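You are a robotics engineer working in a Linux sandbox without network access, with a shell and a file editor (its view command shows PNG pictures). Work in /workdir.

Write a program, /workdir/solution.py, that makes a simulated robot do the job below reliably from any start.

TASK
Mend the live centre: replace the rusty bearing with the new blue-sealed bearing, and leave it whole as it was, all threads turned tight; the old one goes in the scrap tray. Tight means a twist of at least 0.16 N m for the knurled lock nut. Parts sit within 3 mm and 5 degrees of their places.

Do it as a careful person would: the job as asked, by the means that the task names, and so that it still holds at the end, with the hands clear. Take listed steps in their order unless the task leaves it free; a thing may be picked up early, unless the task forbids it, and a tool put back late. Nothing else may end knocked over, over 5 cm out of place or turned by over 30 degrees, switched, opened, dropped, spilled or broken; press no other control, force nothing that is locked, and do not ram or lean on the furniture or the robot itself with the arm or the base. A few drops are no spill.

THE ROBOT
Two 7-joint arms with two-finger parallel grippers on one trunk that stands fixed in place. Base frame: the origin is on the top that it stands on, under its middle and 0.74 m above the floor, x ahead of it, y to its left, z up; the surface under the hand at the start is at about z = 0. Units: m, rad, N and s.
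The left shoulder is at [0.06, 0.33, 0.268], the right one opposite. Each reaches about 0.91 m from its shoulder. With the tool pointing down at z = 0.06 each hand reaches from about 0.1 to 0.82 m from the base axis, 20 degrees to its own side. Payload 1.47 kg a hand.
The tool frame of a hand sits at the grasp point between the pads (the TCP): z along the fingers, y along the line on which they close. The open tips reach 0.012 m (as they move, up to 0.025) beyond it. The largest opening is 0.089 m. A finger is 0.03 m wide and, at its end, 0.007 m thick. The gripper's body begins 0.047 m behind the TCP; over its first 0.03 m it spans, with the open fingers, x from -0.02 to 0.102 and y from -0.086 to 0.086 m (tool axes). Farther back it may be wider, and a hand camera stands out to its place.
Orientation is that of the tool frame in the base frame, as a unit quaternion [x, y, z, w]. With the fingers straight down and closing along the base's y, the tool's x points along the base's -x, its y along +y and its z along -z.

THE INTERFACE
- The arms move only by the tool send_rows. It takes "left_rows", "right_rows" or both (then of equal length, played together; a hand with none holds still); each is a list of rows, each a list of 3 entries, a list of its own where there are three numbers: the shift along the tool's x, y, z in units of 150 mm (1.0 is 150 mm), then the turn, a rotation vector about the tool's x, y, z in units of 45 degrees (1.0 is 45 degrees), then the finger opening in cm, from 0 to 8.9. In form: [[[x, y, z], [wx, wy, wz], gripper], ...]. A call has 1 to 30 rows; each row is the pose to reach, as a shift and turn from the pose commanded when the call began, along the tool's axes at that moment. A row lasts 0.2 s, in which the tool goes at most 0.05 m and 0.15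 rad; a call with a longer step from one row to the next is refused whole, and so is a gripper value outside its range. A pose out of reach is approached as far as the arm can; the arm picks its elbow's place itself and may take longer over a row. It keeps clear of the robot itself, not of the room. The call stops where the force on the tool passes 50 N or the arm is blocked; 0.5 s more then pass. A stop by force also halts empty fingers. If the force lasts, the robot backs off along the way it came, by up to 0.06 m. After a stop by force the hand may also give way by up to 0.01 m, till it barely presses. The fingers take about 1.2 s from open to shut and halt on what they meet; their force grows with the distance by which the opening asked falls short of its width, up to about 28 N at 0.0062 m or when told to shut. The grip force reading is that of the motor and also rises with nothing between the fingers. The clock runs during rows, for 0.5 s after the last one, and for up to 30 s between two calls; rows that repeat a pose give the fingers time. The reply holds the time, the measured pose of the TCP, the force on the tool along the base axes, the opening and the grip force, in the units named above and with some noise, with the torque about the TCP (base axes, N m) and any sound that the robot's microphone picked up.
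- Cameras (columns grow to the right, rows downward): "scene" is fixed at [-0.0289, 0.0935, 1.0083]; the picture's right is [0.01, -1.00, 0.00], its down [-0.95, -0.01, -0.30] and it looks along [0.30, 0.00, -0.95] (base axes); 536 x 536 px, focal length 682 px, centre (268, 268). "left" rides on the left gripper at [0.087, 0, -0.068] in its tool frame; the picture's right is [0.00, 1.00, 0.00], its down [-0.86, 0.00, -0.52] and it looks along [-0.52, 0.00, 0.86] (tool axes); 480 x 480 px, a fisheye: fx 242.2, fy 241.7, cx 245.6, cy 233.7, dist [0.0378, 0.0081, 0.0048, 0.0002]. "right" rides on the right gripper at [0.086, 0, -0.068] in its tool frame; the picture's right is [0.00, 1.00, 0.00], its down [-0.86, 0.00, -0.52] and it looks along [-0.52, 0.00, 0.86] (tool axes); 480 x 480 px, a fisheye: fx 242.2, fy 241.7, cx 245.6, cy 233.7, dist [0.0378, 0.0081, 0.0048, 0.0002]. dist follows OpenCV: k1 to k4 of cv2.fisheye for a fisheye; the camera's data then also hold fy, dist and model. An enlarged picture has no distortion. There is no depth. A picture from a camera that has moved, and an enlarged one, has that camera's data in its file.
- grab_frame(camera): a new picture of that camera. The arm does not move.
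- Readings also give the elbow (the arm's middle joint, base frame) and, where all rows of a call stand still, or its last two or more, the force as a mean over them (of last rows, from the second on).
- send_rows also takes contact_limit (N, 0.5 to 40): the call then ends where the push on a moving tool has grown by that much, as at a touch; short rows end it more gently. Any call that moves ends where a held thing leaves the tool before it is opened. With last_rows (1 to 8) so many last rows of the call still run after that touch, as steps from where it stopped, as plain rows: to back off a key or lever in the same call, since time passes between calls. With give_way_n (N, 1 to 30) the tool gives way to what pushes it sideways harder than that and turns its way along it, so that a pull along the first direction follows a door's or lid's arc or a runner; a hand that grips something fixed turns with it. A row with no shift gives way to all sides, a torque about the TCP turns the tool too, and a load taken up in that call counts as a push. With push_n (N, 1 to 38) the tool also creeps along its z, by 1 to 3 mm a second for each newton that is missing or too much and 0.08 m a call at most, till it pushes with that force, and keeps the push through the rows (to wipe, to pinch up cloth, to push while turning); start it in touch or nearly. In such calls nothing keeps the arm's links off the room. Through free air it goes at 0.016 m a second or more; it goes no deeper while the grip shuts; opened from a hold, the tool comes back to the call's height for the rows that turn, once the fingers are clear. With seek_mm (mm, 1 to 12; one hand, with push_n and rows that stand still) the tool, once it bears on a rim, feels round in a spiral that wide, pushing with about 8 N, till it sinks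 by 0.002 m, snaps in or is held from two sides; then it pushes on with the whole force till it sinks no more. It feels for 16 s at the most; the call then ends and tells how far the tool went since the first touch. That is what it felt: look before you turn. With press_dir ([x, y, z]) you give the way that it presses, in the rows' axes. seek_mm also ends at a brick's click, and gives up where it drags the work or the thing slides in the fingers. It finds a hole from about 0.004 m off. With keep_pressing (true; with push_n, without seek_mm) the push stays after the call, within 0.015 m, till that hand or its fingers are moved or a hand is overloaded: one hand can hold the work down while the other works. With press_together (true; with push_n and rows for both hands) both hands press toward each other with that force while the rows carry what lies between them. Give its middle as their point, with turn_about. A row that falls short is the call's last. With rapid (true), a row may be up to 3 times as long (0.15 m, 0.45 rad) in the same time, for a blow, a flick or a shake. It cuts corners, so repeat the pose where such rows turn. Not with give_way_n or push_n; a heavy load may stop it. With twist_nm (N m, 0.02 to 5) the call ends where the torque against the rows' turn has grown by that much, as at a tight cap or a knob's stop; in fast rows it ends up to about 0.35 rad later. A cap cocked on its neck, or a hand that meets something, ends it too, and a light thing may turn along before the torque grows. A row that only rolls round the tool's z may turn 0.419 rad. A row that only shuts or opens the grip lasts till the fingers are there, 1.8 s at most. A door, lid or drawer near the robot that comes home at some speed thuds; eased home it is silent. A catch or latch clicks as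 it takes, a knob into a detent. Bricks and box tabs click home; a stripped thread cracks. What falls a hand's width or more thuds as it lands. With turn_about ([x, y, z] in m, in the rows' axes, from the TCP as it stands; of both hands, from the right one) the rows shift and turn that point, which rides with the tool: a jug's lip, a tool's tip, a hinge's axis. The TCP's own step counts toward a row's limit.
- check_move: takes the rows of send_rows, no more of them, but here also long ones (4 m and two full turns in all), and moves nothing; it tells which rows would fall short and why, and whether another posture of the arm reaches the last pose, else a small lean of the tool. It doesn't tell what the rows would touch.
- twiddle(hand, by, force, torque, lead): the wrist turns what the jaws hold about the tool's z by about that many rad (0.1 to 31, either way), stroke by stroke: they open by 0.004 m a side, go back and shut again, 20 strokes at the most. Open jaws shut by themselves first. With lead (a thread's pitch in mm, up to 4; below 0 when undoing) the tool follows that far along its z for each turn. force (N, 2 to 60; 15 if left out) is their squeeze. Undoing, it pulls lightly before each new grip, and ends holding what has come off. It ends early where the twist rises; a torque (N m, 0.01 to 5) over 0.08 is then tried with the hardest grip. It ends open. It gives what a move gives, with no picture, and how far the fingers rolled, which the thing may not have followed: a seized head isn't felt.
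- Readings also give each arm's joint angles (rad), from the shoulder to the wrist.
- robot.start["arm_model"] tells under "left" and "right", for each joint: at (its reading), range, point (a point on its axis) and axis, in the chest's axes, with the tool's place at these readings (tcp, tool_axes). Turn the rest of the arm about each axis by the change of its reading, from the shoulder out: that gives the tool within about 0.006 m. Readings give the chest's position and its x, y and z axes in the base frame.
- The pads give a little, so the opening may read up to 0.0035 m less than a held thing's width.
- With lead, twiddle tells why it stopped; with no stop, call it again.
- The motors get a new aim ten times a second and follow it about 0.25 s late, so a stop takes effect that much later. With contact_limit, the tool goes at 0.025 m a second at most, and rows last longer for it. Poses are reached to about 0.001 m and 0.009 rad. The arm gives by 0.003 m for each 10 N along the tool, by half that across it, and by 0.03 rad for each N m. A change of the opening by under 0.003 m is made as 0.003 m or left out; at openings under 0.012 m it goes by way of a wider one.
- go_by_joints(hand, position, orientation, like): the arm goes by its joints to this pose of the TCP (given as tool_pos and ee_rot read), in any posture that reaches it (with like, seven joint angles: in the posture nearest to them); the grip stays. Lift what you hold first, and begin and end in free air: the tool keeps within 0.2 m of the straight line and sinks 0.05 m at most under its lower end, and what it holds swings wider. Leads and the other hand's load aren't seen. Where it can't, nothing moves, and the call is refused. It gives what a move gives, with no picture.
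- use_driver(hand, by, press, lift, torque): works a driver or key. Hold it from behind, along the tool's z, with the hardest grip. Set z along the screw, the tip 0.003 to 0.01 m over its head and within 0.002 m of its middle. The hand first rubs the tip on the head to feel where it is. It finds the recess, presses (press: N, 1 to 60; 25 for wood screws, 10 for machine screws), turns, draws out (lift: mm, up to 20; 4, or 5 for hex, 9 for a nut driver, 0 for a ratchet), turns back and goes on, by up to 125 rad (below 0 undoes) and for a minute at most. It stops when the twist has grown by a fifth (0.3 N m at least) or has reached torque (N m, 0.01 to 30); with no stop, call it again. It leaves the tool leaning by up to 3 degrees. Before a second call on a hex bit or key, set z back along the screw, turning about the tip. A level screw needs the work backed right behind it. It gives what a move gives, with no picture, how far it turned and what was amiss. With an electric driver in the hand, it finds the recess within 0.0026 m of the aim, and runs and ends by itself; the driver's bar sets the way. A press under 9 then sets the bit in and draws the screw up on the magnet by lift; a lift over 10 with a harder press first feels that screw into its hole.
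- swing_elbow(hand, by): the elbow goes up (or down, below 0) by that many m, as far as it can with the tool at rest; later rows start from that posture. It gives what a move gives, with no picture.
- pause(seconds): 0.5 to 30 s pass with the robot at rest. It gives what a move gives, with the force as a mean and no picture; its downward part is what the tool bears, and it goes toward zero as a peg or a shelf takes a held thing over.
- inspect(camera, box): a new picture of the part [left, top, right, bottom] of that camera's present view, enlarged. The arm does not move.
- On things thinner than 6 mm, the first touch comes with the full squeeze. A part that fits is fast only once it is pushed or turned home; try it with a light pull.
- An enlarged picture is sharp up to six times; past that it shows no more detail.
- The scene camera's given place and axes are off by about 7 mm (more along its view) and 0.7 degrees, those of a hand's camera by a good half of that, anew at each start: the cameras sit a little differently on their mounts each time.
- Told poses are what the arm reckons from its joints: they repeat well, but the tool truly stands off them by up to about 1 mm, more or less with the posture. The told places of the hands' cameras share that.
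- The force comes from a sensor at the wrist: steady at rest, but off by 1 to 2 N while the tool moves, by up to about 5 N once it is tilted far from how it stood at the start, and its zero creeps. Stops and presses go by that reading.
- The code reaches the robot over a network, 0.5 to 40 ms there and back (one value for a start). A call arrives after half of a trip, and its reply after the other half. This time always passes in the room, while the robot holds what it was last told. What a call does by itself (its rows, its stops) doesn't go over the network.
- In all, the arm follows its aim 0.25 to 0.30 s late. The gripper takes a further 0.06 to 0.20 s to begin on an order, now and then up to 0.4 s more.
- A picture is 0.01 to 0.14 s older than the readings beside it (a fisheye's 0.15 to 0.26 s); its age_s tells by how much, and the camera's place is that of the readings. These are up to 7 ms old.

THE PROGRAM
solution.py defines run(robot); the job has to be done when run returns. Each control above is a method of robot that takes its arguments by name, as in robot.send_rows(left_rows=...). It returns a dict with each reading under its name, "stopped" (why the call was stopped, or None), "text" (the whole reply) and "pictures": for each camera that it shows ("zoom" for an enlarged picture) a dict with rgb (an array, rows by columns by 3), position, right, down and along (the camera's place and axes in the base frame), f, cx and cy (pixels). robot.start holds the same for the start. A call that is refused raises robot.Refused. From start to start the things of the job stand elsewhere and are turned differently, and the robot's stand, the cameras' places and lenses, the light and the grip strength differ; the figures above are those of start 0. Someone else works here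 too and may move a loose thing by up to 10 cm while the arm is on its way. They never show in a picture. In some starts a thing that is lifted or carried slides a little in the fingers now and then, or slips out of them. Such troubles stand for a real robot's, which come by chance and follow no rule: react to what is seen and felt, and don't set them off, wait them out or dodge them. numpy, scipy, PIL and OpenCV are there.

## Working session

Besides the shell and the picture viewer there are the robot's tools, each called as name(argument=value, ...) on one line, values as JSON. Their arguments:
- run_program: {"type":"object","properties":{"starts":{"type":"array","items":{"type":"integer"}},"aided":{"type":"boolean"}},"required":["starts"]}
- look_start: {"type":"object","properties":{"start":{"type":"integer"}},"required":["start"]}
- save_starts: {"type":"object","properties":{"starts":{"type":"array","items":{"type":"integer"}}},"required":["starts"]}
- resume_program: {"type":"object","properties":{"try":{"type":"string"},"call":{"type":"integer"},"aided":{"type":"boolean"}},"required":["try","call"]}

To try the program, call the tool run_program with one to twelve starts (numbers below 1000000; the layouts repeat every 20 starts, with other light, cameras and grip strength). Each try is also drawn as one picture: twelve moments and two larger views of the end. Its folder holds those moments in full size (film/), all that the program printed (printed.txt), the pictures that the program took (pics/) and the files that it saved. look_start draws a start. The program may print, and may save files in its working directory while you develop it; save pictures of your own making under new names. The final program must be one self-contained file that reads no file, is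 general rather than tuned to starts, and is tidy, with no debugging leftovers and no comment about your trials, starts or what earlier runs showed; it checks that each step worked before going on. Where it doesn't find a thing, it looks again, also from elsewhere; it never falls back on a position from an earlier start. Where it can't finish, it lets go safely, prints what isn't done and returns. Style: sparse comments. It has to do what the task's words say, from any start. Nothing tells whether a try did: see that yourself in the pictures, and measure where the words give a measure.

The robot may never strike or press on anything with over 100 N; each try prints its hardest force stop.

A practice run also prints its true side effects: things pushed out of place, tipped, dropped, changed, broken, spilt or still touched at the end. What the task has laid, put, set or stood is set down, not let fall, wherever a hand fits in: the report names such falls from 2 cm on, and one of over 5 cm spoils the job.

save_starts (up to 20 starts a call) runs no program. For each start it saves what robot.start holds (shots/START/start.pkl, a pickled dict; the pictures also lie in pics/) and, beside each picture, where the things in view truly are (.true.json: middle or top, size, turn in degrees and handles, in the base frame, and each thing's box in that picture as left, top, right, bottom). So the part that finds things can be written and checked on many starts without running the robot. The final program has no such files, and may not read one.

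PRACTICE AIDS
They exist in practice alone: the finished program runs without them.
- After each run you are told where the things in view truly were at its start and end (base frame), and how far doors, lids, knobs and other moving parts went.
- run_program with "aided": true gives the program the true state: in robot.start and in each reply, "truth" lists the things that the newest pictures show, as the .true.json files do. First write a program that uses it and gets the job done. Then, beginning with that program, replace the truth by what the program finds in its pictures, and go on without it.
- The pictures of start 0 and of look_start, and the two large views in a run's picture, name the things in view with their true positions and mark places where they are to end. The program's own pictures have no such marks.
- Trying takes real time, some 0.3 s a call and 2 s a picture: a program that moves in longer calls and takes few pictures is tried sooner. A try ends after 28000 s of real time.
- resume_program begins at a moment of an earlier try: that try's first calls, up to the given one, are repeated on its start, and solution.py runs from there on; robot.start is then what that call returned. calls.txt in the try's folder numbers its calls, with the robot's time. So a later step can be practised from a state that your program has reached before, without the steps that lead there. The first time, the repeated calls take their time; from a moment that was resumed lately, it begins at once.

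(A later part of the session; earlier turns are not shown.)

View /workdir/runs/026_start101/room.png

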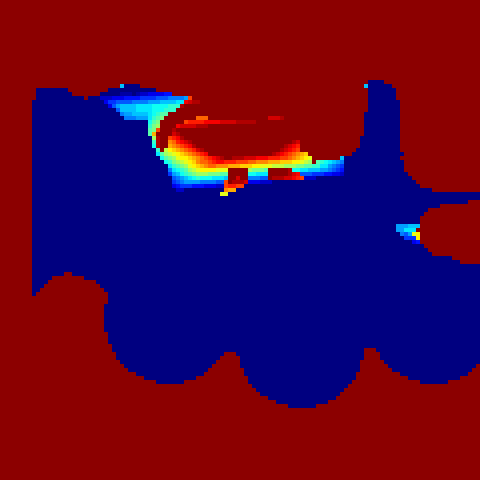

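```bash
cd /workdir && python3 dev/t22.py 026_start101 218 "j.park(j.blue)" 14 | cut -c1-260; python3 dev/t22.py 026_start101 218 "
j.arm.held=None; j.blue.base=np.array([0.101,0.18,0.]); j.blue.frame=np.eye(3)
places, rots, awkward = pick_poses(j.blue)
t=j.pilot.turning_cost(places, rots, QUARTER, 0.054, [j.blue]); print(t.round(1))
for p,r in zip(places,rots): print(blame(arm.posture(p,r),0.06,[j.blue]),'||',blame(arm.posture(p+0.112*UP,r),0.06,[j.blue]))
s,c=j.free_spots(j.blue); print(np.c_[s,c])
" | cut -c1-260
```

```text
at [0.1239 0.1708 0.1375] [ 1.288  0.199  0.091  2.089  0.243  0.827 -1.534] blue bearing [('plate', array([0.2596, 0.1599, 0.    ])), ('scrap tray', array([ 0.2591, -0.1404,  0.    ])), ('spindle', array([0.2596, 0.1599, 0.    ])), ('cone head', array([0.1323
walls [(array([-0.0024,  1.    ,  0.    ]), np.float64(0.7046216112874456)), (array([ 0.0024, -1.    , -0.    ]), np.float64(0.9946380177762371)), (array([ 1.    ,  0.0024, -0.    ]), np.float64(0.7096616555335946))]
>> park blue bearing t=363 #218
2.72 (0.0 0.0 2.7) [0.1027 0.18   0.0278] pitch 0.20 [ 1.38  0.2   0.    2.08  0.27  0.84 -1.55] |  effort 0.0
2.75 (0.0 0.0 2.7) [0.1028 0.1808 0.0278] pitch 0.20 [ 1.37  0.28  0.    1.96  0.24  0.96 -1.91] |  effort 0.0
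2.81 (0.0 0.1 2.7) [0.1023 0.1794 0.0278] pitch 0.20 [ 1.4   0.13  0.    2.19  0.25  0.71 -1.14] |  effort 0.0
2.84 (0.0 0.0 2.8) [0.1621 0.1722 0.0278] pitch 0.20 [ 1.26  0.23  0.    2.04  0.26  0.87 -1.66] |  effort 0.0
2.85 (0.0 0.0 2.8) [0.1617 0.1716 0.0278] pitch 0.20 [ 1.28  0.15  0.    2.16  0.26  0.75 -1.26] |  effort 0.0
2.90 (0.0 0.0 2.8) [0.1611 0.1712 0.0278] pitch 0.20 [ 1.31  0.1   0.    2.25  0.2   0.64 -0.81] |  effort 0.0
2.91 (0.0 0.0 2.7) [0.1002 0.179  0.0278] pitch 0.20 [ 1.52  0.07  0.    2.29 -0.12  0.59  0.44] |  effort 0.0
2.91 (0.0 0.0 2.8) [0.1621 0.1736 0.0278] pitch 0.20 [ 1.28  0.37  0.    1.8   0.17  1.1  -2.35] |  effort 0.0
2.93 (0.1 0.0 2.8) [0.1623 0.1729 0.0278] pitch 0.20 [ 1.26  0.3   0.    1.92  0.23  0.99 -2.02] | spindle:s13:10 effort 0.0
2.94 (0.0 0.0 2.8) [0.1617 0.1742 0.0278] pitch 0.20 [ 1.31  0.43  0.    1.71  0.11  1.18 -2.67] |  effort 0.0
2.96 (0.0 0.0 2.7) [0.0996 0.1794 0.0278] pitch 0.20 [ 1.57  0.11  0.    2.23 -0.23  0.67  0.95] |  effort 0.0
3.01 (0.0 0.0 2.8) [0.1597 0.1712 0.0278] pitch 0.20 [ 1.39  0.07  0.    2.3  -0.08  0.58  0.28] |  effort 0.0
3.06 (0.0 0.0 2.8) [0.1591 0.1716 0.0278] pitch 0.20 [ 1.44  0.1   0.    2.25 -0.2   0.64  0.8 ] |  effort 0.0
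3.09 (0.0 0.1 2.7) [0.0992 0.18   0.0278] pitch 0.20 [ 1.6   0.17  0.    2.13 -0.27  0.78  1.39] |  effort 0.0
0 max 0.00 mean 0.00 0  effort 0.0
0.17 max 0.74 mean 0.31 59 other:s12:3 effort 0.0
0.2 max 5.22 mean 2.68 59 other:s12:-11 effort 0.0
0.25 max 13.24 mean 8.15 62 other:s10:6 other:s11:3 other:s12:-23 effort 0.0
0.33 max 27.71 mean 13.40 71 other:s10:-5 other:s11:-8 other:s12:-34 effort 0.0
0.42 max 61.44 mean 24.28 74 other:s9:-2 other:s10:-19 other:s11:-23 other:s12:-49 other:s14:3 effort 0.0
at [0.1239 0.1708 0.1375] [ 1.288  0.199  0.091  2.089  0.243  0.827 -1.534] blue bearing [('plate', array([0.2596, 0.1599, 0.    ])), ('scrap tray', array([ 0.2591, -0.1404,  0.    ])), ('spindle', array([0.2596, 0.1599, 0.    ])), ('cone head', array([0.1323
walls [(array([-0.0024,  1.    ,  0.    ]), np.float64(0.7046216112874456)), (array([ 0.0024, -1.    , -0.    ]), np.float64(0.9946380177762371)), (array([ 1.    ,  0.0024, -0.    ]), np.float64(0.7096616555335946))]
[1206.6 1205.4 1206.6 1205.4  206.6    5.1    0.8    0.8    7.2   11.2   12.7   11.2   12.7   11.2    1.6    1.5]
other:s16:3 cells:s12:3 effort 0.0 || other:s14:10 other:s15:-11 other:s16:-12 cells:s12:-18 effort 0.0
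other:s16:3 effort 0.0 || other:s14:10 other:s15:-11 other:s16:-12 cells:s12:-2 effort 0.0
other:s16:3 effort 0.0 || other:s14:10 other:s15:-11 other:s16:-12 effort 0.0
other:s16:3 effort 0.0 || other:s14:10 other:s15:-11 other:s16:-12 effort 0.0
other:s16:3 cone head:s12:-6 effort 202.5 || other:s14:10 other:s15:-11 other:s16:-12 effort 202.5
other:s16:3 cone head:s12:-9 effort 0.0 || other:s14:10 other:s15:-11 other:s16:-12 effort 0.0
other:s16:3 effort 0.0 || other:s14:10 other:s15:-11 other:s16:-12 effort 0.0
other:s16:3 effort 0.0 || other:s14:10 other:s15:-11 other:s16:-12 effort 0.0
other:s16:3 effort 0.0 || other:s14:10 other:s15:-11 other:s16:-12 effort 0.0
other:s16:3 effort 0.0 || other:s14:10 other:s15:-11 other:s16:-12 effort 0.0
other:s16:3 effort 0.0 || other:s14:10 other:s15:-11 other:s16:-12 effort 0.0
other:s16:3 effort 0.0 || other:s14:10 other:s15:-11 other:s16:-12 solid4:s12:-0 effort 0.0
other:s16:3 solid3:s12:-13 effort 0.0 || other:s12:-1 other:s14:10 other:s15:-11 other:s16:-12 solid3:s12:-13 solid4:s12:-33 effort 0.0
other:s16:3 solid3:s12:-20 effort 0.0 || other:s12:-3 other:s14:10 other:s15:-11 other:s16:-12 solid3:s12:-20 solid4:s11:9 solid4:s12:-40 effort 0.0
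other:s16:3 solid3:s12:7 effort 0.0 || other:s12:10 other:s14:10 other:s15:-11 other:s16:-12 solid3:s12:7 solid4:s12:-13 effort 0.0
other:s16:3 effort 0.0 || other:s14:10 other:s15:-11 other:s16:-12 cells:s12:3 effort 0.0
[[ 0.1395  0.2096  0.      1.3   ]
 [ 0.1118  0.2211  0.      1.6018]
 [ 0.1564  0.239   0.      1.7014]
 [ 0.101   0.1808  0.      1.793 ]
 [ 0.0712  0.1847  0.      1.9   ]
 [ 0.0415  0.1886  0.      2.2   ]
 [ 0.0117  0.1272  0.      2.5006]
 [ 0.0117  0.1925  0.      2.5573]
 [ 0.1604  0.1729  0.      2.7741]
 [ 0.1307  0.1768  0.      2.833 ]
 [ 0.1622  0.2868  0.      3.6216]
 [ 0.0415  0.1312  0.      3.8769]
 [ 0.1326  0.2573  0.      4.9144]
 [ 0.1672  0.1981  0.      5.0025]
 [ 0.1804  0.263   0.      5.0042]
 [ 0.3387  0.0567  0.      5.1779]
 [ 0.0891 -0.0623  0.      5.5339]
 [ 0.084   0.2326  0.      6.1674]
 [ 0.0709 -0.0861  0.      6.2376]
 [ 0.1754  0.3631  0.      6.3156]
 [ 0.141  -0.1265  0.      6.4158]
 [ 0.1869  0.3354  0.      6.7685]
 [ 0.1524 -0.0988  0.      6.8153]
 [ 0.3093  0.28    0.      7.1582]
 [ 0.2309  0.378   0.      7.3327]
 [ 0.1639  0.3908  0.      7.6352]
 [ 0.2348 -0.0285  0.      7.7999]
 [ 0.2883  0.378   0.      7.9555]
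 [ 0.1074 -0.0385  0.      8.0947]
 [ 0.1754 -0.0434  0.      8.1692]
 [ 0.2844  0.3482  0.      8.2486]
 [ 0.227   0.4077  0.      8.7555]
 [ 0.1524  0.4186  0.      8.9697]
 [-0.018   0.1233  0.      9.3093]
 [ 0.2922  0.4077  0.      9.4367]
 [-0.0268  0.2785  0.      9.6482]
 [ 0.1639 -0.0711  0.      9.699 ]
 [ 0.3553  0.3908  0.      9.7933]
 [ 0.223   0.4375  0.     10.1841]
 [ 0.141   0.4463  0.     10.3194]]/workdir/dev/t22.py:27: RuntimeWarning: invalid value encountered in multiply
  ex=extra+0*cost
```

```bash
cd /workdir && cut -c1-250 runs/026_start105/log.txt | awk 'NR>=1' | grep -v "^      #[0-9]* [0-9.]* go_b" | sed -n 1,140p
```

```text
   spot plate True 
   spot scrap tray True 
   spot blue bearing True 
   hover left [0.4479 0.4277 0.48  ] strain 0.01 q [-0.22  -0.136 -0.024  1.452 -0.002  1.826  0.147]
   spot plate True 
   spot scrap tray True 
   spot blue bearing True 
   share 0.79
   mount 0.7890293433231378 [ 0.0027 -0.0001 -0.0073  0.0085  0.0036 -0.0029] [0.2101 0.0108 0.    ]
   spot scrap tray True 
   spot blue bearing True 
   calibrated right None [ 0.0027 -0.0001 -0.0073  0.0085  0.0036 -0.0029]  walls [(([-0.,  1.,  0.]), (0.53)), (([ 0., -1., -0.]), (1.15)), (([ 1.,  0., -0.]), (0.45))]
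>> put_by cone head t=28 #29
>> pull_off cone head t=28 #29
      #30 31.4 send1 p=[0.2125, 0.0073, 0.1694] yaw=-144 tilt=0.3 F=[0.0, -0.3, 0.1] Tz=0.000 w=0.0680  
   hover right [0.2101 0.0108 0.162 ] strain 0.00 q [ 1.18  -0.237 -0.024  2.492 -0.003  0.887 -2.768]
      #33 38.3 send27 p=[0.2105, 0.0114, 0.0818] yaw=-135 tilt=0.3 F=[0.0, 0.1, 0.2] Tz=0.010 w=0.0680 {'contact_limit': 5} 
      #34 39.9 send2 p=[0.2104, 0.011, 0.0815] yaw=-135 tilt=0.2 F=[-0.1, -0.2, 0.4] Tz=0.000 w=0.0520  
      #35 43.9 send17 p=[0.2098, 0.0103, 0.162] yaw=-135 tilt=0.2 F=[-0.2, -0.3, -5.9] Tz=0.000 w=0.0520  
>> park cone head t=44 #35
      SOUND heard: thud
Trying again: the cone head has slipped out.
>> recover cone head t=46 #36
      #37 47.9 send1 p=[0.2346, 0.1994, 0.1632] yaw=-158 tilt=0.2 F=[0.2, -0.2, -0.3] Tz=0.000 w=0.0676  
      #38 49.2 send4 p=[0.2339, 0.1998, 0.2143] yaw=-158 tilt=0.3 F=[-0.1, -0.3, -0.4] Tz=0.010 w=0.0676  
      #39 50.6 send1 p=[0.2348, 0.2003, 0.2144] yaw=-158 tilt=0.3 F=[0.0, -0.4, -0.3] Tz=-0.010 w=0.0236  
   hover right [0.2101 0.0108 0.2142] strain 0.00 q [ 1.094 -0.314  0.058  2.4    0.019  1.054 -2.002]
      #42 58.6 send29 p=[0.2103, 0.0106, 0.1277] yaw=-180 tilt=0.2 F=[0.0, -0.2, 0.1] Tz=-0.010 w=0.0236 {'contact_limit': 5} 
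      #43 60.4 send6 p=[0.2102, 0.0109, 0.2141] yaw=-180 tilt=0.2 F=[0.1, -0.3, 0.1] Tz=-0.010 w=0.0236  
   felt cone head False -6.0 mm over its seat
>> hunt cone head t=60 #43
   search cone head 3 views 0.55 7.8s [('0.65', ([ 0.3358, -0.0305,  0.026 ]), ([-0.38,  0.92,  0.  ])), ('0.63', ([ 0.4558, -0.1185,  0.027 ]), ([-0.61, -0.61, -0.5 ])), ('0.57', ([0.3318, 0.0015, 0.027 ]), ([ 0.33, -0.8 , -0.5 ])), ('0.46', ([0.443
   search cone head 3 views 0.18 0.5s []
   search cone head 9 views 0.03576941016011038 1.0s [('0.77', ([ 0.3225, -0.0063,  0.027 ]), ([-0.33,  0.8 , -0.5 ])), ('0.39', ([ 0.3473, -0.0235,  0.026 ]), ([-0.71,  0.71,  0.  ])), ('0.24', ([ 0.318 , -0.0363,  0.026 ]), ([0., 1., 0.]))]
   examine cone head True [ 0.3358 -0.0305  0.026 ]  [-0.3323  0.8021 -0.4962]
>> put_by cone head t=104 #81
>> pick_up cone head t=104 #81
      #82 107.0 send1 p=[0.333, -0.1539, 0.3299] yaw=-91 tilt=0.3 F=[-0.3, 0.0, 0.0] Tz=0.000 w=0.0696  
   hover right [0.2918 0.068  0.1239] strain 0.07 q [ 1.236  0.511  0.035  1.705 -0.443  1.515 -0.529]
      #86 118.6 send30 p=[0.3139, 0.0152, 0.0567] yaw=112 tilt=40.2 F=[0.0, -0.4, -0.3] Tz=0.020 w=0.0696 {'contact_limit': 5} 
      #87 120.8 send8 p=[0.32, 0.0016, 0.038] yaw=112 tilt=40.2 F=[-0.1, -0.6, 0.0] Tz=0.040 w=0.0696 {'contact_limit': 5} 
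      #88 122.4 send2 p=[0.3196, 0.0016, 0.0381] yaw=112 tilt=40.2 F=[-0.3, -0.4, 0.4] Tz=0.030 w=0.0520  
      #89 124.5 send8 p=[0.2915, 0.068, 0.1234] yaw=112 tilt=40.2 F=[0.1, -0.4, -6.1] Tz=0.010 w=0.0520  
>> park cone head t=124 #89
      SOUND heard: thud
Trying again: the cone head has slipped out.
>> recover cone head t=129 #91
      #92 131.1 send1 p=[0.2614, 0.0971, 0.2009] yaw=118 tilt=65.7 F=[0.0, 0.1, -0.2] Tz=-0.010 w=0.0676  
      #93 131.8 send1 p=[0.2664, 0.0864, 0.2063] yaw=118 tilt=65.7 F=[0.0, 0.1, -0.3] Tz=0.000 w=0.0676  
      #94 133.4 send1 p=[0.2665, 0.0864, 0.2062] yaw=118 tilt=65.7 F=[0.0, 0.1, -0.3] Tz=-0.010 w=0.0240  
   hover right [0.2101 0.0108 0.2142] strain 0.00 q [ 1.134 -0.309  0.021  2.396  0.005  1.058 -1.99 ]
      #99 143.9 send29 p=[0.2103, 0.0109, 0.1275] yaw=180 tilt=0.2 F=[-0.1, -0.1, 0.1] Tz=0.000 w=0.0240 {'contact_limit': 5} 
      #100 145.7 send6 p=[0.21, 0.0107, 0.2142] yaw=-180 tilt=0.2 F=[-0.5, -0.1, -0.2] Tz=-0.010 w=0.0240  
   felt cone head False -6.2 mm over its seat
>> hunt cone head t=146 #100
   search cone head 4 views 0.55 10.1s [('0.56', ([0.3359, 0.054 , 0.026 ]), ([-0.71,  0.71,  0.  ])), ('0.53', ([0.3039, 0.054 , 0.026 ]), ([ 0.71, -0.71,  0.  ])), ('0.50', ([ 0.4199, -0.034 ,  0.026 ]), ([1., 0., 0.])), ('0.48', ([0.4468, 0.0081, 
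   search cone head 4 views 0.18 1.0s [('0.50', ([0.3259, 0.048 , 0.026 ]), ([-0.38,  0.92,  0.  ])), ('0.30', ([0.3579, 0.048 , 0.026 ]), ([-0.71, -0.71,  0.  ])), ('0.27', ([0.3059, 0.072 , 0.027 ]), ([ 0.61, -0.61, -0.5 ])), ('0.26', ([0.2859, 0.0
   search cone head 5 views 0.03576941016011038 0.6s [('0.42', ([0.3271, 0.0452, 0.026 ]), ([0., 1., 0.])), ('0.25', ([0.3126, 0.0727, 0.027 ]), ([ 0.33, -0.8 , -0.5 ]))]
   examine cone head False [0.3359 0.054  0.026 ]  
   search cone head 4 views 0.03576941016011038 0.5s [('0.37', ([0.3371, 0.0452, 0.027 ]), ([ 0.61, -0.61, -0.5 ])), ('0.20', ([0.3086, 0.0595, 0.026 ]), ([ 0.71, -0.71,  0.  ]))]
   examine cone head False [0.3039 0.054  0.026 ]  
   search cone head 8 views 0.03576941016011038 1.1s [('0.32', ([ 0.4546, -0.021 ,  0.026 ]), ([1., 0., 0.])), ('0.21', ([ 0.4449, -0.0555,  0.027 ]), ([-0.33,  0.8 , -0.5 ]))]
   examine cone head False [ 0.4199 -0.034   0.026 ]  
   search cone head 6 views 0.03576941016011038 0.9s [('0.39', ([ 0.4561, -0.0134,  0.026 ]), ([1., 0., 0.])), ('0.27', ([0.4396, 0.0196, 0.027 ]), ([ 0.87,  0.  , -0.5 ]))]
   examine cone head False [0.4468 0.0081 0.026 ]  
   search cone head 6 views 0.55 15.0s [('0.88', ([0.3321, 0.0408, 0.027 ]), ([ 0.33, -0.8 , -0.5 ])), ('0.62', ([ 0.4481, -0.0852,  0.026 ]), ([1., 0., 0.])), ('0.60', ([ 0.4601, -0.1152,  0.027 ]), ([-0.33, -0.8 , -0.5 ])), ('0.53', ([ 0.4981, -0.1
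   search cone head 6 views 0.18 1.5s [('0.47', ([0.3221, 0.0468, 0.026 ]), ([-0.38,  0.92,  0.  ])), ('0.32', ([0.3221, 0.0788, 0.026 ]), ([ 0.38, -0.92,  0.  ])), ('0.29', ([0.2701, 0.0368, 0.026 ]), ([1., 0., 0.])), ('0.26', ([0.2941, 0.0628, 0.04
   search cone head 5 views 0.03576941016011038 0.5s [('0.47', ([0.3263, 0.0456, 0.026 ]), ([0., 1., 0.])), ('0.25', ([0.3158, 0.0741, 0.027 ]), ([ 0.33, -0.8 , -0.5 ]))]
   examine cone head True [0.3321 0.0408 0.027 ]  [0. 1. 0.]
>> put_by cone head t=292 #229
>> pick_up cone head t=292 #229
      #230 294.2 send1 p=[0.31, 0.0036, 0.2198] yaw=-120 tilt=0.3 F=[-0.1, -0.3, -0.1] Tz=0.000 w=0.0692  
   hover right [0.3263 0.1259 0.1235] strain 0.00 q [ 1.154  0.899  0.031  1.04  -0.284  1.855  2.766]
      #234 304.2 send30 p=[0.3272, 0.0689, 0.0569] yaw=-90 tilt=40.2 F=[1.4, 0.9, 1.3] Tz=0.080 w=0.0696 {'contact_limit': 5} 
      #235 305.5 send8 p=[0.3262, 0.0668, 0.0535] yaw=-90 tilt=40.1 F=[0.3, 0.3, 0.4] Tz=0.010 w=0.0692 {'contact_limit': 5} stopped in row 3 (right hand): the force on the tool changed
Trying again: the fingers met something on the way to the cone head.
>> recover cone head t=306 #235
      #236 308.0 send11 p=[0.3254, 0.1568, 0.1611] yaw=-90 tilt=40.0 F=[-0.1, -0.2, -0.3] Tz=0.000 w=0.0692  
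      #237 309.6 send1 p=[0.3257, 0.1564, 0.1602] yaw=-90 tilt=40.1 F=[-0.2, -0.3, -0.2] Tz=0.020 w=0.0240  
   hover right [0.2101 0.0108 0.2142] strain 0.00 q [ 1.122 -0.309  0.03   2.396  0.014  1.056  2.717]
      #240 319.0 send29 p=[0.2099, 0.0108, 0.1274] yaw=-90 tilt=0.3 F=[0.2, -0.1, -0.4] Tz=-0.010 w=0.0240 {'contact_limit': 5} 
      #241 320.8 send6 p=[0.21, 0.0105, 0.2147] yaw=-90 tilt=0.2 F=[0.4, -0.5, -0.2] Tz=-0.010 w=0.0240  
   felt cone head False -6.3 mm over its seat
>> hunt cone head t=321 #241
   search cone head 6 views 0.55 14.3s [('0.71', ([0.3443, 0.0691, 0.026 ]), ([-0., -1.,  0.])), ('0.54', ([0.3123, 0.0631, 0.026 ]), ([ 0.38, -0.92,  0.  ])), ('0.52', ([0.1057, 0.3231, 0.026 ]), ([-0.71, -0.71,  0.  ])), ('0.51', ([0.3883, 0.0151, 
   search cone head 6 views 0.18 1.5s [('0.64', ([0.3403, 0.0451, 0.027 ]), ([ 0.33, -0.8 , -0.5 ])), ('0.50', ([0.4423, 0.0111, 0.026 ]), ([1., 0., 0.])), ('0.45', ([0.3463, 0.0811, 0.027 ]), ([ 0.33, -0.8 , -0.5 ])), ('0.42', ([0.3903, 0.0211, 0.02
   search cone head 4 views 0.03576941016011038 0.5s [('0.37', ([0.3416, 0.0453, 0.027 ]), ([ 0.33, -0.8 , -0.5 ])), ('0.22', ([0.3183, 0.0663, 0.026 ]), ([ 0.38, -0.92,  0.  ]))]
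   examine cone head False [0.3443 0.0691 0.026 ]  
   search cone head 5 views 0.03576941016011038 0.5s [('0.41', ([0.3346, 0.0498, 0.026 ]), ([0., 1., 0.])), ('0.21', ([0.3406, 0.0798, 0.026 ]), ([-0., -1.,  0.]))]
   examine cone head False [0.3403 0.0451 0.027 ]  
   search cone head 5 views 0.03576941016011038 0.6s [('0.43', ([0.3411, 0.0453, 0.027 ]), ([ 0.33, -0.8 , -0.5 ])), ('0.25', ([0.3321, 0.0768, 0.027 ]), ([ 0.33, -0.8 , -0.5 ]))]
   examine cone head False [0.3123 0.0631 0.026 ]  
   search cone head 5 views 0.03576941016011038 0.5s [('0.26', ([0.3526, 0.0438, 0.027 ]), ([-0.33,  0.8 , -0.5 ]))]
   examine cone head False [0.3883 0.0151 0.027 ]  
   search cone head 7 views 0.03576941016011038 1.0s [('0.38', ([ 0.4561, -0.0142,  0.026 ]), ([1., 0., 0.])), ('0.25', ([0.4396, 0.0203, 0.027 ]), ([ 0.87,  0.  , -0.5 ]))]
   examine cone head False [0.4423 0.0111 0.026 ]  
   search cone head 6 views 0.55 15.0s [('0.65', ([0.3321, 0.0608, 0.026 ]), ([-0., -1.,  0.])), ('0.60', ([ 0.4481, -0.0872,  0.026 ]), ([1., 0., 0.])), ('0.60', ([ 0.4801, -0.1232,  0.026 ]), ([0., 1., 0.])), ('0.51', ([ 0.4521, -0.0112,  0.026 ]),
   search cone head 6 views 0.18 1.5s [('0.49', ([0.3301, 0.0708, 0.026 ]), ([ 0.38, -0.92,  0.  ])), ('0.31', ([0.3301, 0.0388, 0.027 ]), ([-0.33,  0.8 , -0.5 ])), ('0.29', ([0.2701, 0.0668, 0.026 ]), ([1., 0., 0.])), ('0.21', ([ 0.1741, -0.0092,  0
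   search cone head 4 views 0.03576941016011038 0.5s [('0.40', ([0.3346, 0.0491, 0.026 ]), ([0., 1., 0.])), ('0.21', ([0.3466, 0.0821, 0.026 ]), ([-0., -1.,  0.]))]
   examine cone head False [0.3321 0.0608 0.026 ]  
   search cone head 6 views 0.03576941016011038 0.8s [('0.24', ([ 0.447 , -0.1027,  0.026 ]), ([1., 0., 0.])), ('0.22', ([ 0.4693, -0.1229,  0.027 ]), ([ 0.61, -0.61, -0.5 ]))]
   examine cone head False [ 0.4481 -0.0872  0.026 ]  
   search cone head 6 views 0.03576941016011038 0.9s [('0.34', ([ 0.4566, -0.0149,  0.026 ]), ([1., 0., 0.])), ('0.29', ([0.4433, 0.0194, 0.026 ]), ([1., 0., 0.]))]
   examine cone head False [ 0.4521 -0.0112  0.026 ]  
   search cone head 5 views 0.03576941016011038 0.5s [('0.39', ([0.336 , 0.0502, 0.026 ]), ([0., 1., 0.]))]
   examine cone head False [0.3301 0.0388 0.027 ]  
   search cone head 3 views 0.55 6.6s [('0.46', ([0.3193, 0.0121, 0.026 ]), ([0.92, 0.38, 0.  ])), ('0.43', ([0.3473, 0.0561, 0.026 ]), ([0., 1., 0.])), ('0.39', ([ 0.2213, -0.4039,  0.027 ]), ([ 0.  ,  0.87, -0.5 ])), ('0.38', ([-0.0087, -0.3139,  0
   search cone head 3 views 0.18 0.6s [('0.25', ([ 0.0613, -0.2799,  0.026 ]), ([1., 0., 0.])), ('0.21', ([ 0.0213, -0.2859,  0.027 ]), ([-0.  , -0.87, -0.5 ])), ('0.21', ([ 0.0493, -0.2579,  0.027 ]), ([ 0.8 , -0.33, -0.5 ]))]
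   search cone head 5 views 0.03576941016011038 0.4s [('0.36', ([0.3361, 0.0378, 0.027 ]), ([ 0.  ,  0.87, -0.5 ]))]
   examine cone head False [0.3193 0.0121 0.026 ]  
   search cone head 5 views 0.03576941016011038 0.5s [('0.39', ([0.3344, 0.0503, 0.026 ]), ([0., 1., 0.])), ('0.22', ([0.3438, 0.081 , 0.026 ]), ([-0., -1.,  0.]))]
   examine cone head False [0.3473 0.0561 0.026 ]  
   search cone head 5 views 0.03576941016011038 0.4s []
   examine cone head False [ 0.2213 -0.4039  0.027 ]  
   search cone head 4 views 0.03576941016011038 0.4s []
   examine cone head False [-0.0087 -0.3139  0.026 ]  
   search cone head 6 views 0.55 12.9s [('0.69', ([0.3609, 0.0541, 0.026 ]), ([-0.92, -0.38,  0.  ])), ('0.64', ([ 0.4196, -0.4759,  0.026 ]), ([-0.38, -0.92,  0.  ])), ('0.57', ([0.3309, 0.0801, 0.027 ]), ([ 0.33, -0.8 , -0.5 ])), ('0.49', ([ 0.4009
   search cone head 6 views 0.18 1.3s [('0.44', ([ 0.4629, -0.1299,  0.026 ]), ([0.38, 0.92, 0.  ])), ('0.36', ([ 0.4549, -0.0759,  0.026 ]), ([1., 0., 0.])), ('0.31', ([ 0.4149, -0.0499,  0.026 ]), ([1., 0., 0.])), ('0.28', ([ 0.4349, -0.1559,  0.02
   search cone head 5 views 0.03576941016011038 0.5s [('0.39', ([0.3359, 0.0504, 0.026 ]), ([0., 1., 0.])), ('0.21', ([0.3341, 0.0798, 0.026 ]), ([ 0.38, -0.92,  0.  ]))]
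   examine cone head False [0.3609 0.0541 0.026 ]  
   search cone head 6 views 0.03576941016011038 0.7s [('0.24', ([ 0.4303, -0.4943,  0.027 ]), ([ 0.87,  0.  , -0.5 ]))]
   examine cone head False [ 0.4196 -0.4759  0.026 ]  
   search cone head 5 views 0.03576941016011038 0.5s [('0.39', ([0.3416, 0.0458, 0.027 ]), ([ 0.33, -0.8 , -0.5 ])), ('0.27', ([0.3296, 0.0758, 0.027 ]), ([ 0.33, -0.8 , -0.5 ]))]
   examine cone head False [0.3309 0.0801 0.027 ]  
   search cone head 4 views 0.03576941016011038 0.4s []
   examine cone head False [ 0.4009 -0.0699  0.027 ]  
   search cone head 4 views 0.03576941016011038 0.5s []
   examine cone head False [ 0.4629 -0.1299  0.026 ]  
   search cone head 6 views 0.03576941016011038 0.7s [('0.22', ([ 0.4461, -0.1061,  0.026 ]), ([1., 0., 0.])), ('0.21', ([ 0.4506, -0.0522,  0.026 ]), ([1., 0., 0.]))]
   examine cone head False [ 0.4549 -0.0759  0.026 ]  
   search cone head 4 views 0.03576941016011038 0.4s []
   examine cone head False [ 0.4149 -0.0499  0.026 ]  
   search cone head 2 views 0.55 4.7s [('0.44', ([ 0.4449, -0.1104,  0.026 ]), ([ 0.92, -0.38,  0.  ])), ('0.40', ([ 0.4549, -0.1424,  0.027 ]), ([ 0.87,  0.  , -0.5 ])), ('0.37', ([0.3569, 0.0696, 0.026 ]), ([-0.92, -0.38,  0.  ])), ('0.36', ([0.394
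   search cone head 2 views 0.18 0.6s [('0.34', ([0.3949, 0.2636, 0.027 ]), ([ 0.33, -0.8 , -0.5 ])), ('0.24', ([0.4109, 0.1216, 0.027 ]), ([ 0.87,  0.  , -0.5 ])), ('0.23', ([0.3229, 0.0676, 0.026 ]), ([ 0.71, -0.71,  0.  ])), ('0.23', ([0.4189, 0.1
   search cone head 4 views 0.03576941016011038 0.5s [('0.21', ([ 0.4571, -0.1117,  0.027 ]), ([-0.33, -0.8 , -0.5 ]))]
   examine cone head False [ 0.4449 -0.1104  0.026 ]  
   search cone head 4 views 0.03576941016011038 0.4s []
   examine cone head False [ 0.4549 -0.1424  0.027 ]  
   search cone head 5 views 0.03576941016011038 0.5s [('0.40', ([0.335 , 0.0496, 0.026 ]), ([0., 1., 0.]))]
   examine cone head False [0.3569 0.0696 0.026 ]  
```

View /workdir/runs/026_start105/film.png

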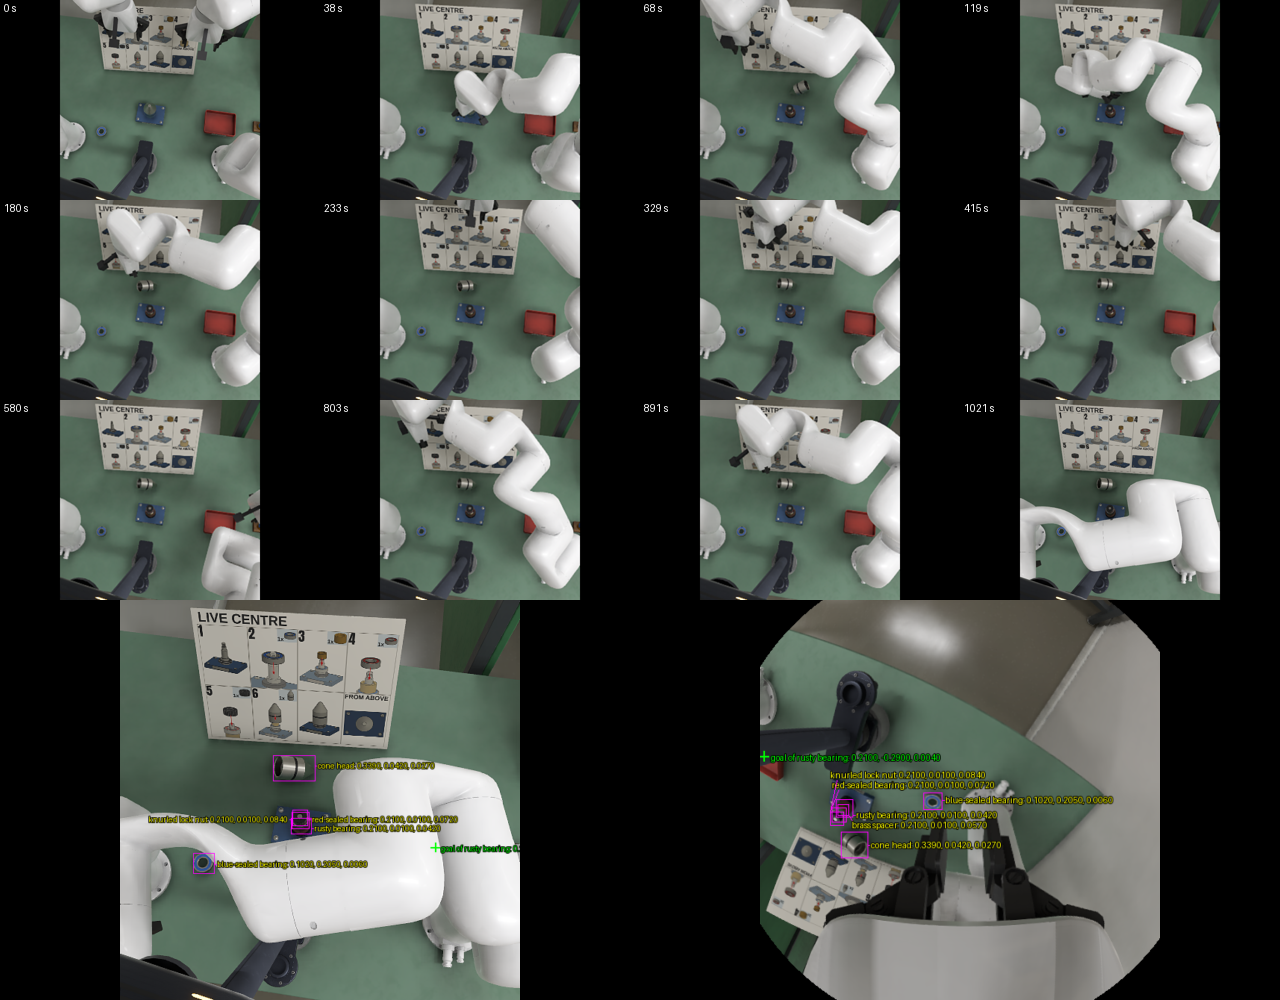

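```bash
cd /workdir && cat dev/t14.py dev/t20.py; ls runs/026_start105/search*.pkl | sort -t_ -k3 -n | head -30; ls runs/*/search_*.pkl | wc -l
```

```text
import pickle, glob, sys, time, re, numpy as np
exec(open('/workdir/dev/p1.py').read()+open('/workdir/dev/p2.py').read())
np.set_printoptions(precision=3, suppress=True, linewidth=200)
def load(f):
    d=pickle.load(open(f,'rb'))
    things=make_things()
    for t,(b,fr) in zip(things,d['things']): t.base,t.frame=b,fr
    views=[View(p,tool,d['mount'],bench) for p,tool,bench in d['views']]
    thing=things[d['thing']]
    others=[o for o in things if o.base is not None and o is not thing]
    return d,views,thing,others
def sheet(files,out,S=400):
    rows=[]
    for f in files:
        d,views,thing,others=load(f)
        finds=search(views,thing,others,*d['args'])
        if 'P' in sys.argv[1]: finds=[polish(views,4,thing,d['args'][0]-thing.height/2*UP,np.eye(3))]
        if 'U' in sys.argv[1]: finds=[(0,d['args'][0]-thing.height/2*UP,np.eye(3))]
        print(f,thing.name,[('%.2f'%s,b+thing.height/2*fr[:,2],fr[:,2]) for s,b,fr in finds])
        row=[]
        for v in views[:4]:
            im=v.picture['rgb'][...,::-1].copy()
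            k=S/im.shape[0]; im=cv2.resize(im,(S,S))
            if finds:
                s,b,fr=finds[0]
                B,F=thing.facing(b[None],fr[None],v.eye)
                txt=[]
                for (c,p),col in zip(thing.probes,[(0,255,255),(255,0,255),(0,255,0),(255,255,255)]):
                    P=B[0]+p@F[0].T
                    txt.append('%.2f'%v.shows(c,P).mean())
                    for u in v.project(P): cv2.circle(im,tuple((u*k).astype(int).tolist()),1,col,-1)
                P=thing.outskirts(B,F,v)[0]; txt.append('%.2f'%v.shows(thing.ground,P).mean())
                for u in v.project(P): cv2.circle(im,tuple((u*k).astype(int).tolist()),1,(0,0,255),-1)
                cv2.putText(im,' '.join(txt),(3,14),0,0.45,(255,255,255),1)
            row.append(im)
        row+= [np.zeros((S,S,3),np.uint8)]*(4-len(row))
        rows.append(np.hstack(row))
    cv2.imwrite(out,np.vstack(rows))
if __name__=='__main__':
    sheet(['/workdir/runs/%s/search_%s.pkl'%(sys.argv[1].strip('PU'),k) for k in sys.argv[2:]],'/workdir/dev/o.png')
import sys
A=sys.argv[:]
exec(open('/workdir/dev/t14.py').read().split("if __name__")[0])
d,views,thing,others=load('/workdir/runs/%s/search_%s.pkl'%(A[1],A[2]))
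c=np.array(eval(A[3])); R=float(A[4]) if len(A)>4 else 0.05
finds=search(views,thing,others,c,0.012,0.002,d['args'][3],True); print([(round(s,2),b+thing.height/2*f[:,2],f[:,2]) for s,b,f in finds])
row=[]
for v in views:
    u=v.project(c); h=int(max(12,v.picture['f']*R/np.linalg.norm(c-v.eye)))
    im=cv2.copyMakeBorder(v.picture['rgb'][...,::-1],400,400,400,400,0); x,y=int(u[0])+400-h,int(u[1])+400-h
    if x<0 or y<0 or x+2*h>im.shape[1] or y+2*h>im.shape[0]: continue
    im=cv2.resize(im[y:y+2*h,x:x+2*h],(400,400),interpolation=cv2.INTER_CUBIC); k=200/h
    if finds:
        s,b,fr=finds[0]; B,F=thing.facing(b[None],fr[None],v.eye); txt=[]
        for (cc,p),col in zip(thing.probes,[(0,255,255),(255,0,255),(0,255,0),(255,255,255)]):
            P=B[0]+p@F[0].T; txt.append('%.2f'%v.shows(cc,P).mean())
            for w in v.project(P): cv2.circle(im,tuple(((w+400-[x,y])*k).astype(int).tolist()),2,col,-1)
        P=thing.outskirts(B,F,v)[0]; txt.append('%.2f'%v.shows(thing.ground,P).mean())
        for w in v.project(P): cv2.circle(im,tuple(((w+400-[x,y])*k).astype(int).tolist()),2,(0,0,255),-1)
        cv2.putText(im,' '.join(txt),(3,14),0,0.5,(255,255,255),1)
    row.append(im)
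row+=[np.zeros((400,400,3),np.uint8)]*(-len(row)%3)
cv2.imwrite('/workdir/dev/o.png',np.vstack([np.hstack(row[i:i+3]) for i in range(0,len(row),3)]))
runs/026_start105/search_52.pkl
runs/026_start105/search_81.pkl
runs/026_start105/search_114.pkl
runs/026_start105/search_131.pkl
runs/026_start105/search_145.pkl
runs/026_start105/search_171.pkl
runs/026_start105/search_193.pkl
runs/026_start105/search_211.pkl
runs/026_start105/search_229.pkl
runs/026_start105/search_259.pkl
runs/026_start105/search_273.pkl
runs/026_start105/search_290.pkl
runs/026_start105/search_307.pkl
runs/026_start105/search_324.pkl
runs/026_start105/search_347.pkl
runs/026_start105/search_365.pkl
runs/026_start105/search_379.pkl
runs/026_start105/search_399.pkl
runs/026_start105/search_420.pkl
runs/026_start105/search_437.pkl
runs/026_start105/search_446.pkl
runs/026_start105/search_462.pkl
runs/026_start105/search_479.pkl
runs/026_start105/search_494.pkl
runs/026_start105/search_506.pkl
runs/026_start105/search_524.pkl
runs/026_start105/search_541.pkl
runs/026_start105/search_561.pkl
runs/026_start105/search_578.pkl
runs/026_start105/search_592.pkl
390
```

```bash
cd /workdir && python3 dev/t14.py 026_start105 81 131 229 273
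```

```text
/workdir/runs/026_start105/search_81.pkl cone head [('0.77', array([ 0.323, -0.006,  0.027]), array([-0.332,  0.802, -0.496])), ('0.39', array([ 0.347, -0.024,  0.026]), array([-0.707,  0.707,  0.   ])), ('0.24', array([ 0.318, -0.036,  0.026]), array([0., 1., 0.]))]
/workdir/runs/026_start105/search_131.pkl cone head [('0.42', array([0.327, 0.045, 0.026]), array([0., 1., 0.])), ('0.25', array([0.313, 0.073, 0.027]), array([ 0.332, -0.802, -0.496]))]
/workdir/runs/026_start105/search_229.pkl cone head [('0.47', array([0.326, 0.046, 0.026]), array([0., 1., 0.])), ('0.25', array([0.316, 0.074, 0.027]), array([ 0.332, -0.802, -0.496]))]
/workdir/runs/026_start105/search_273.pkl cone head [('0.37', array([0.342, 0.045, 0.027]), array([ 0.332, -0.802, -0.496])), ('0.22', array([0.318, 0.066, 0.026]), array([ 0.383, -0.924,  0.   ]))]
```

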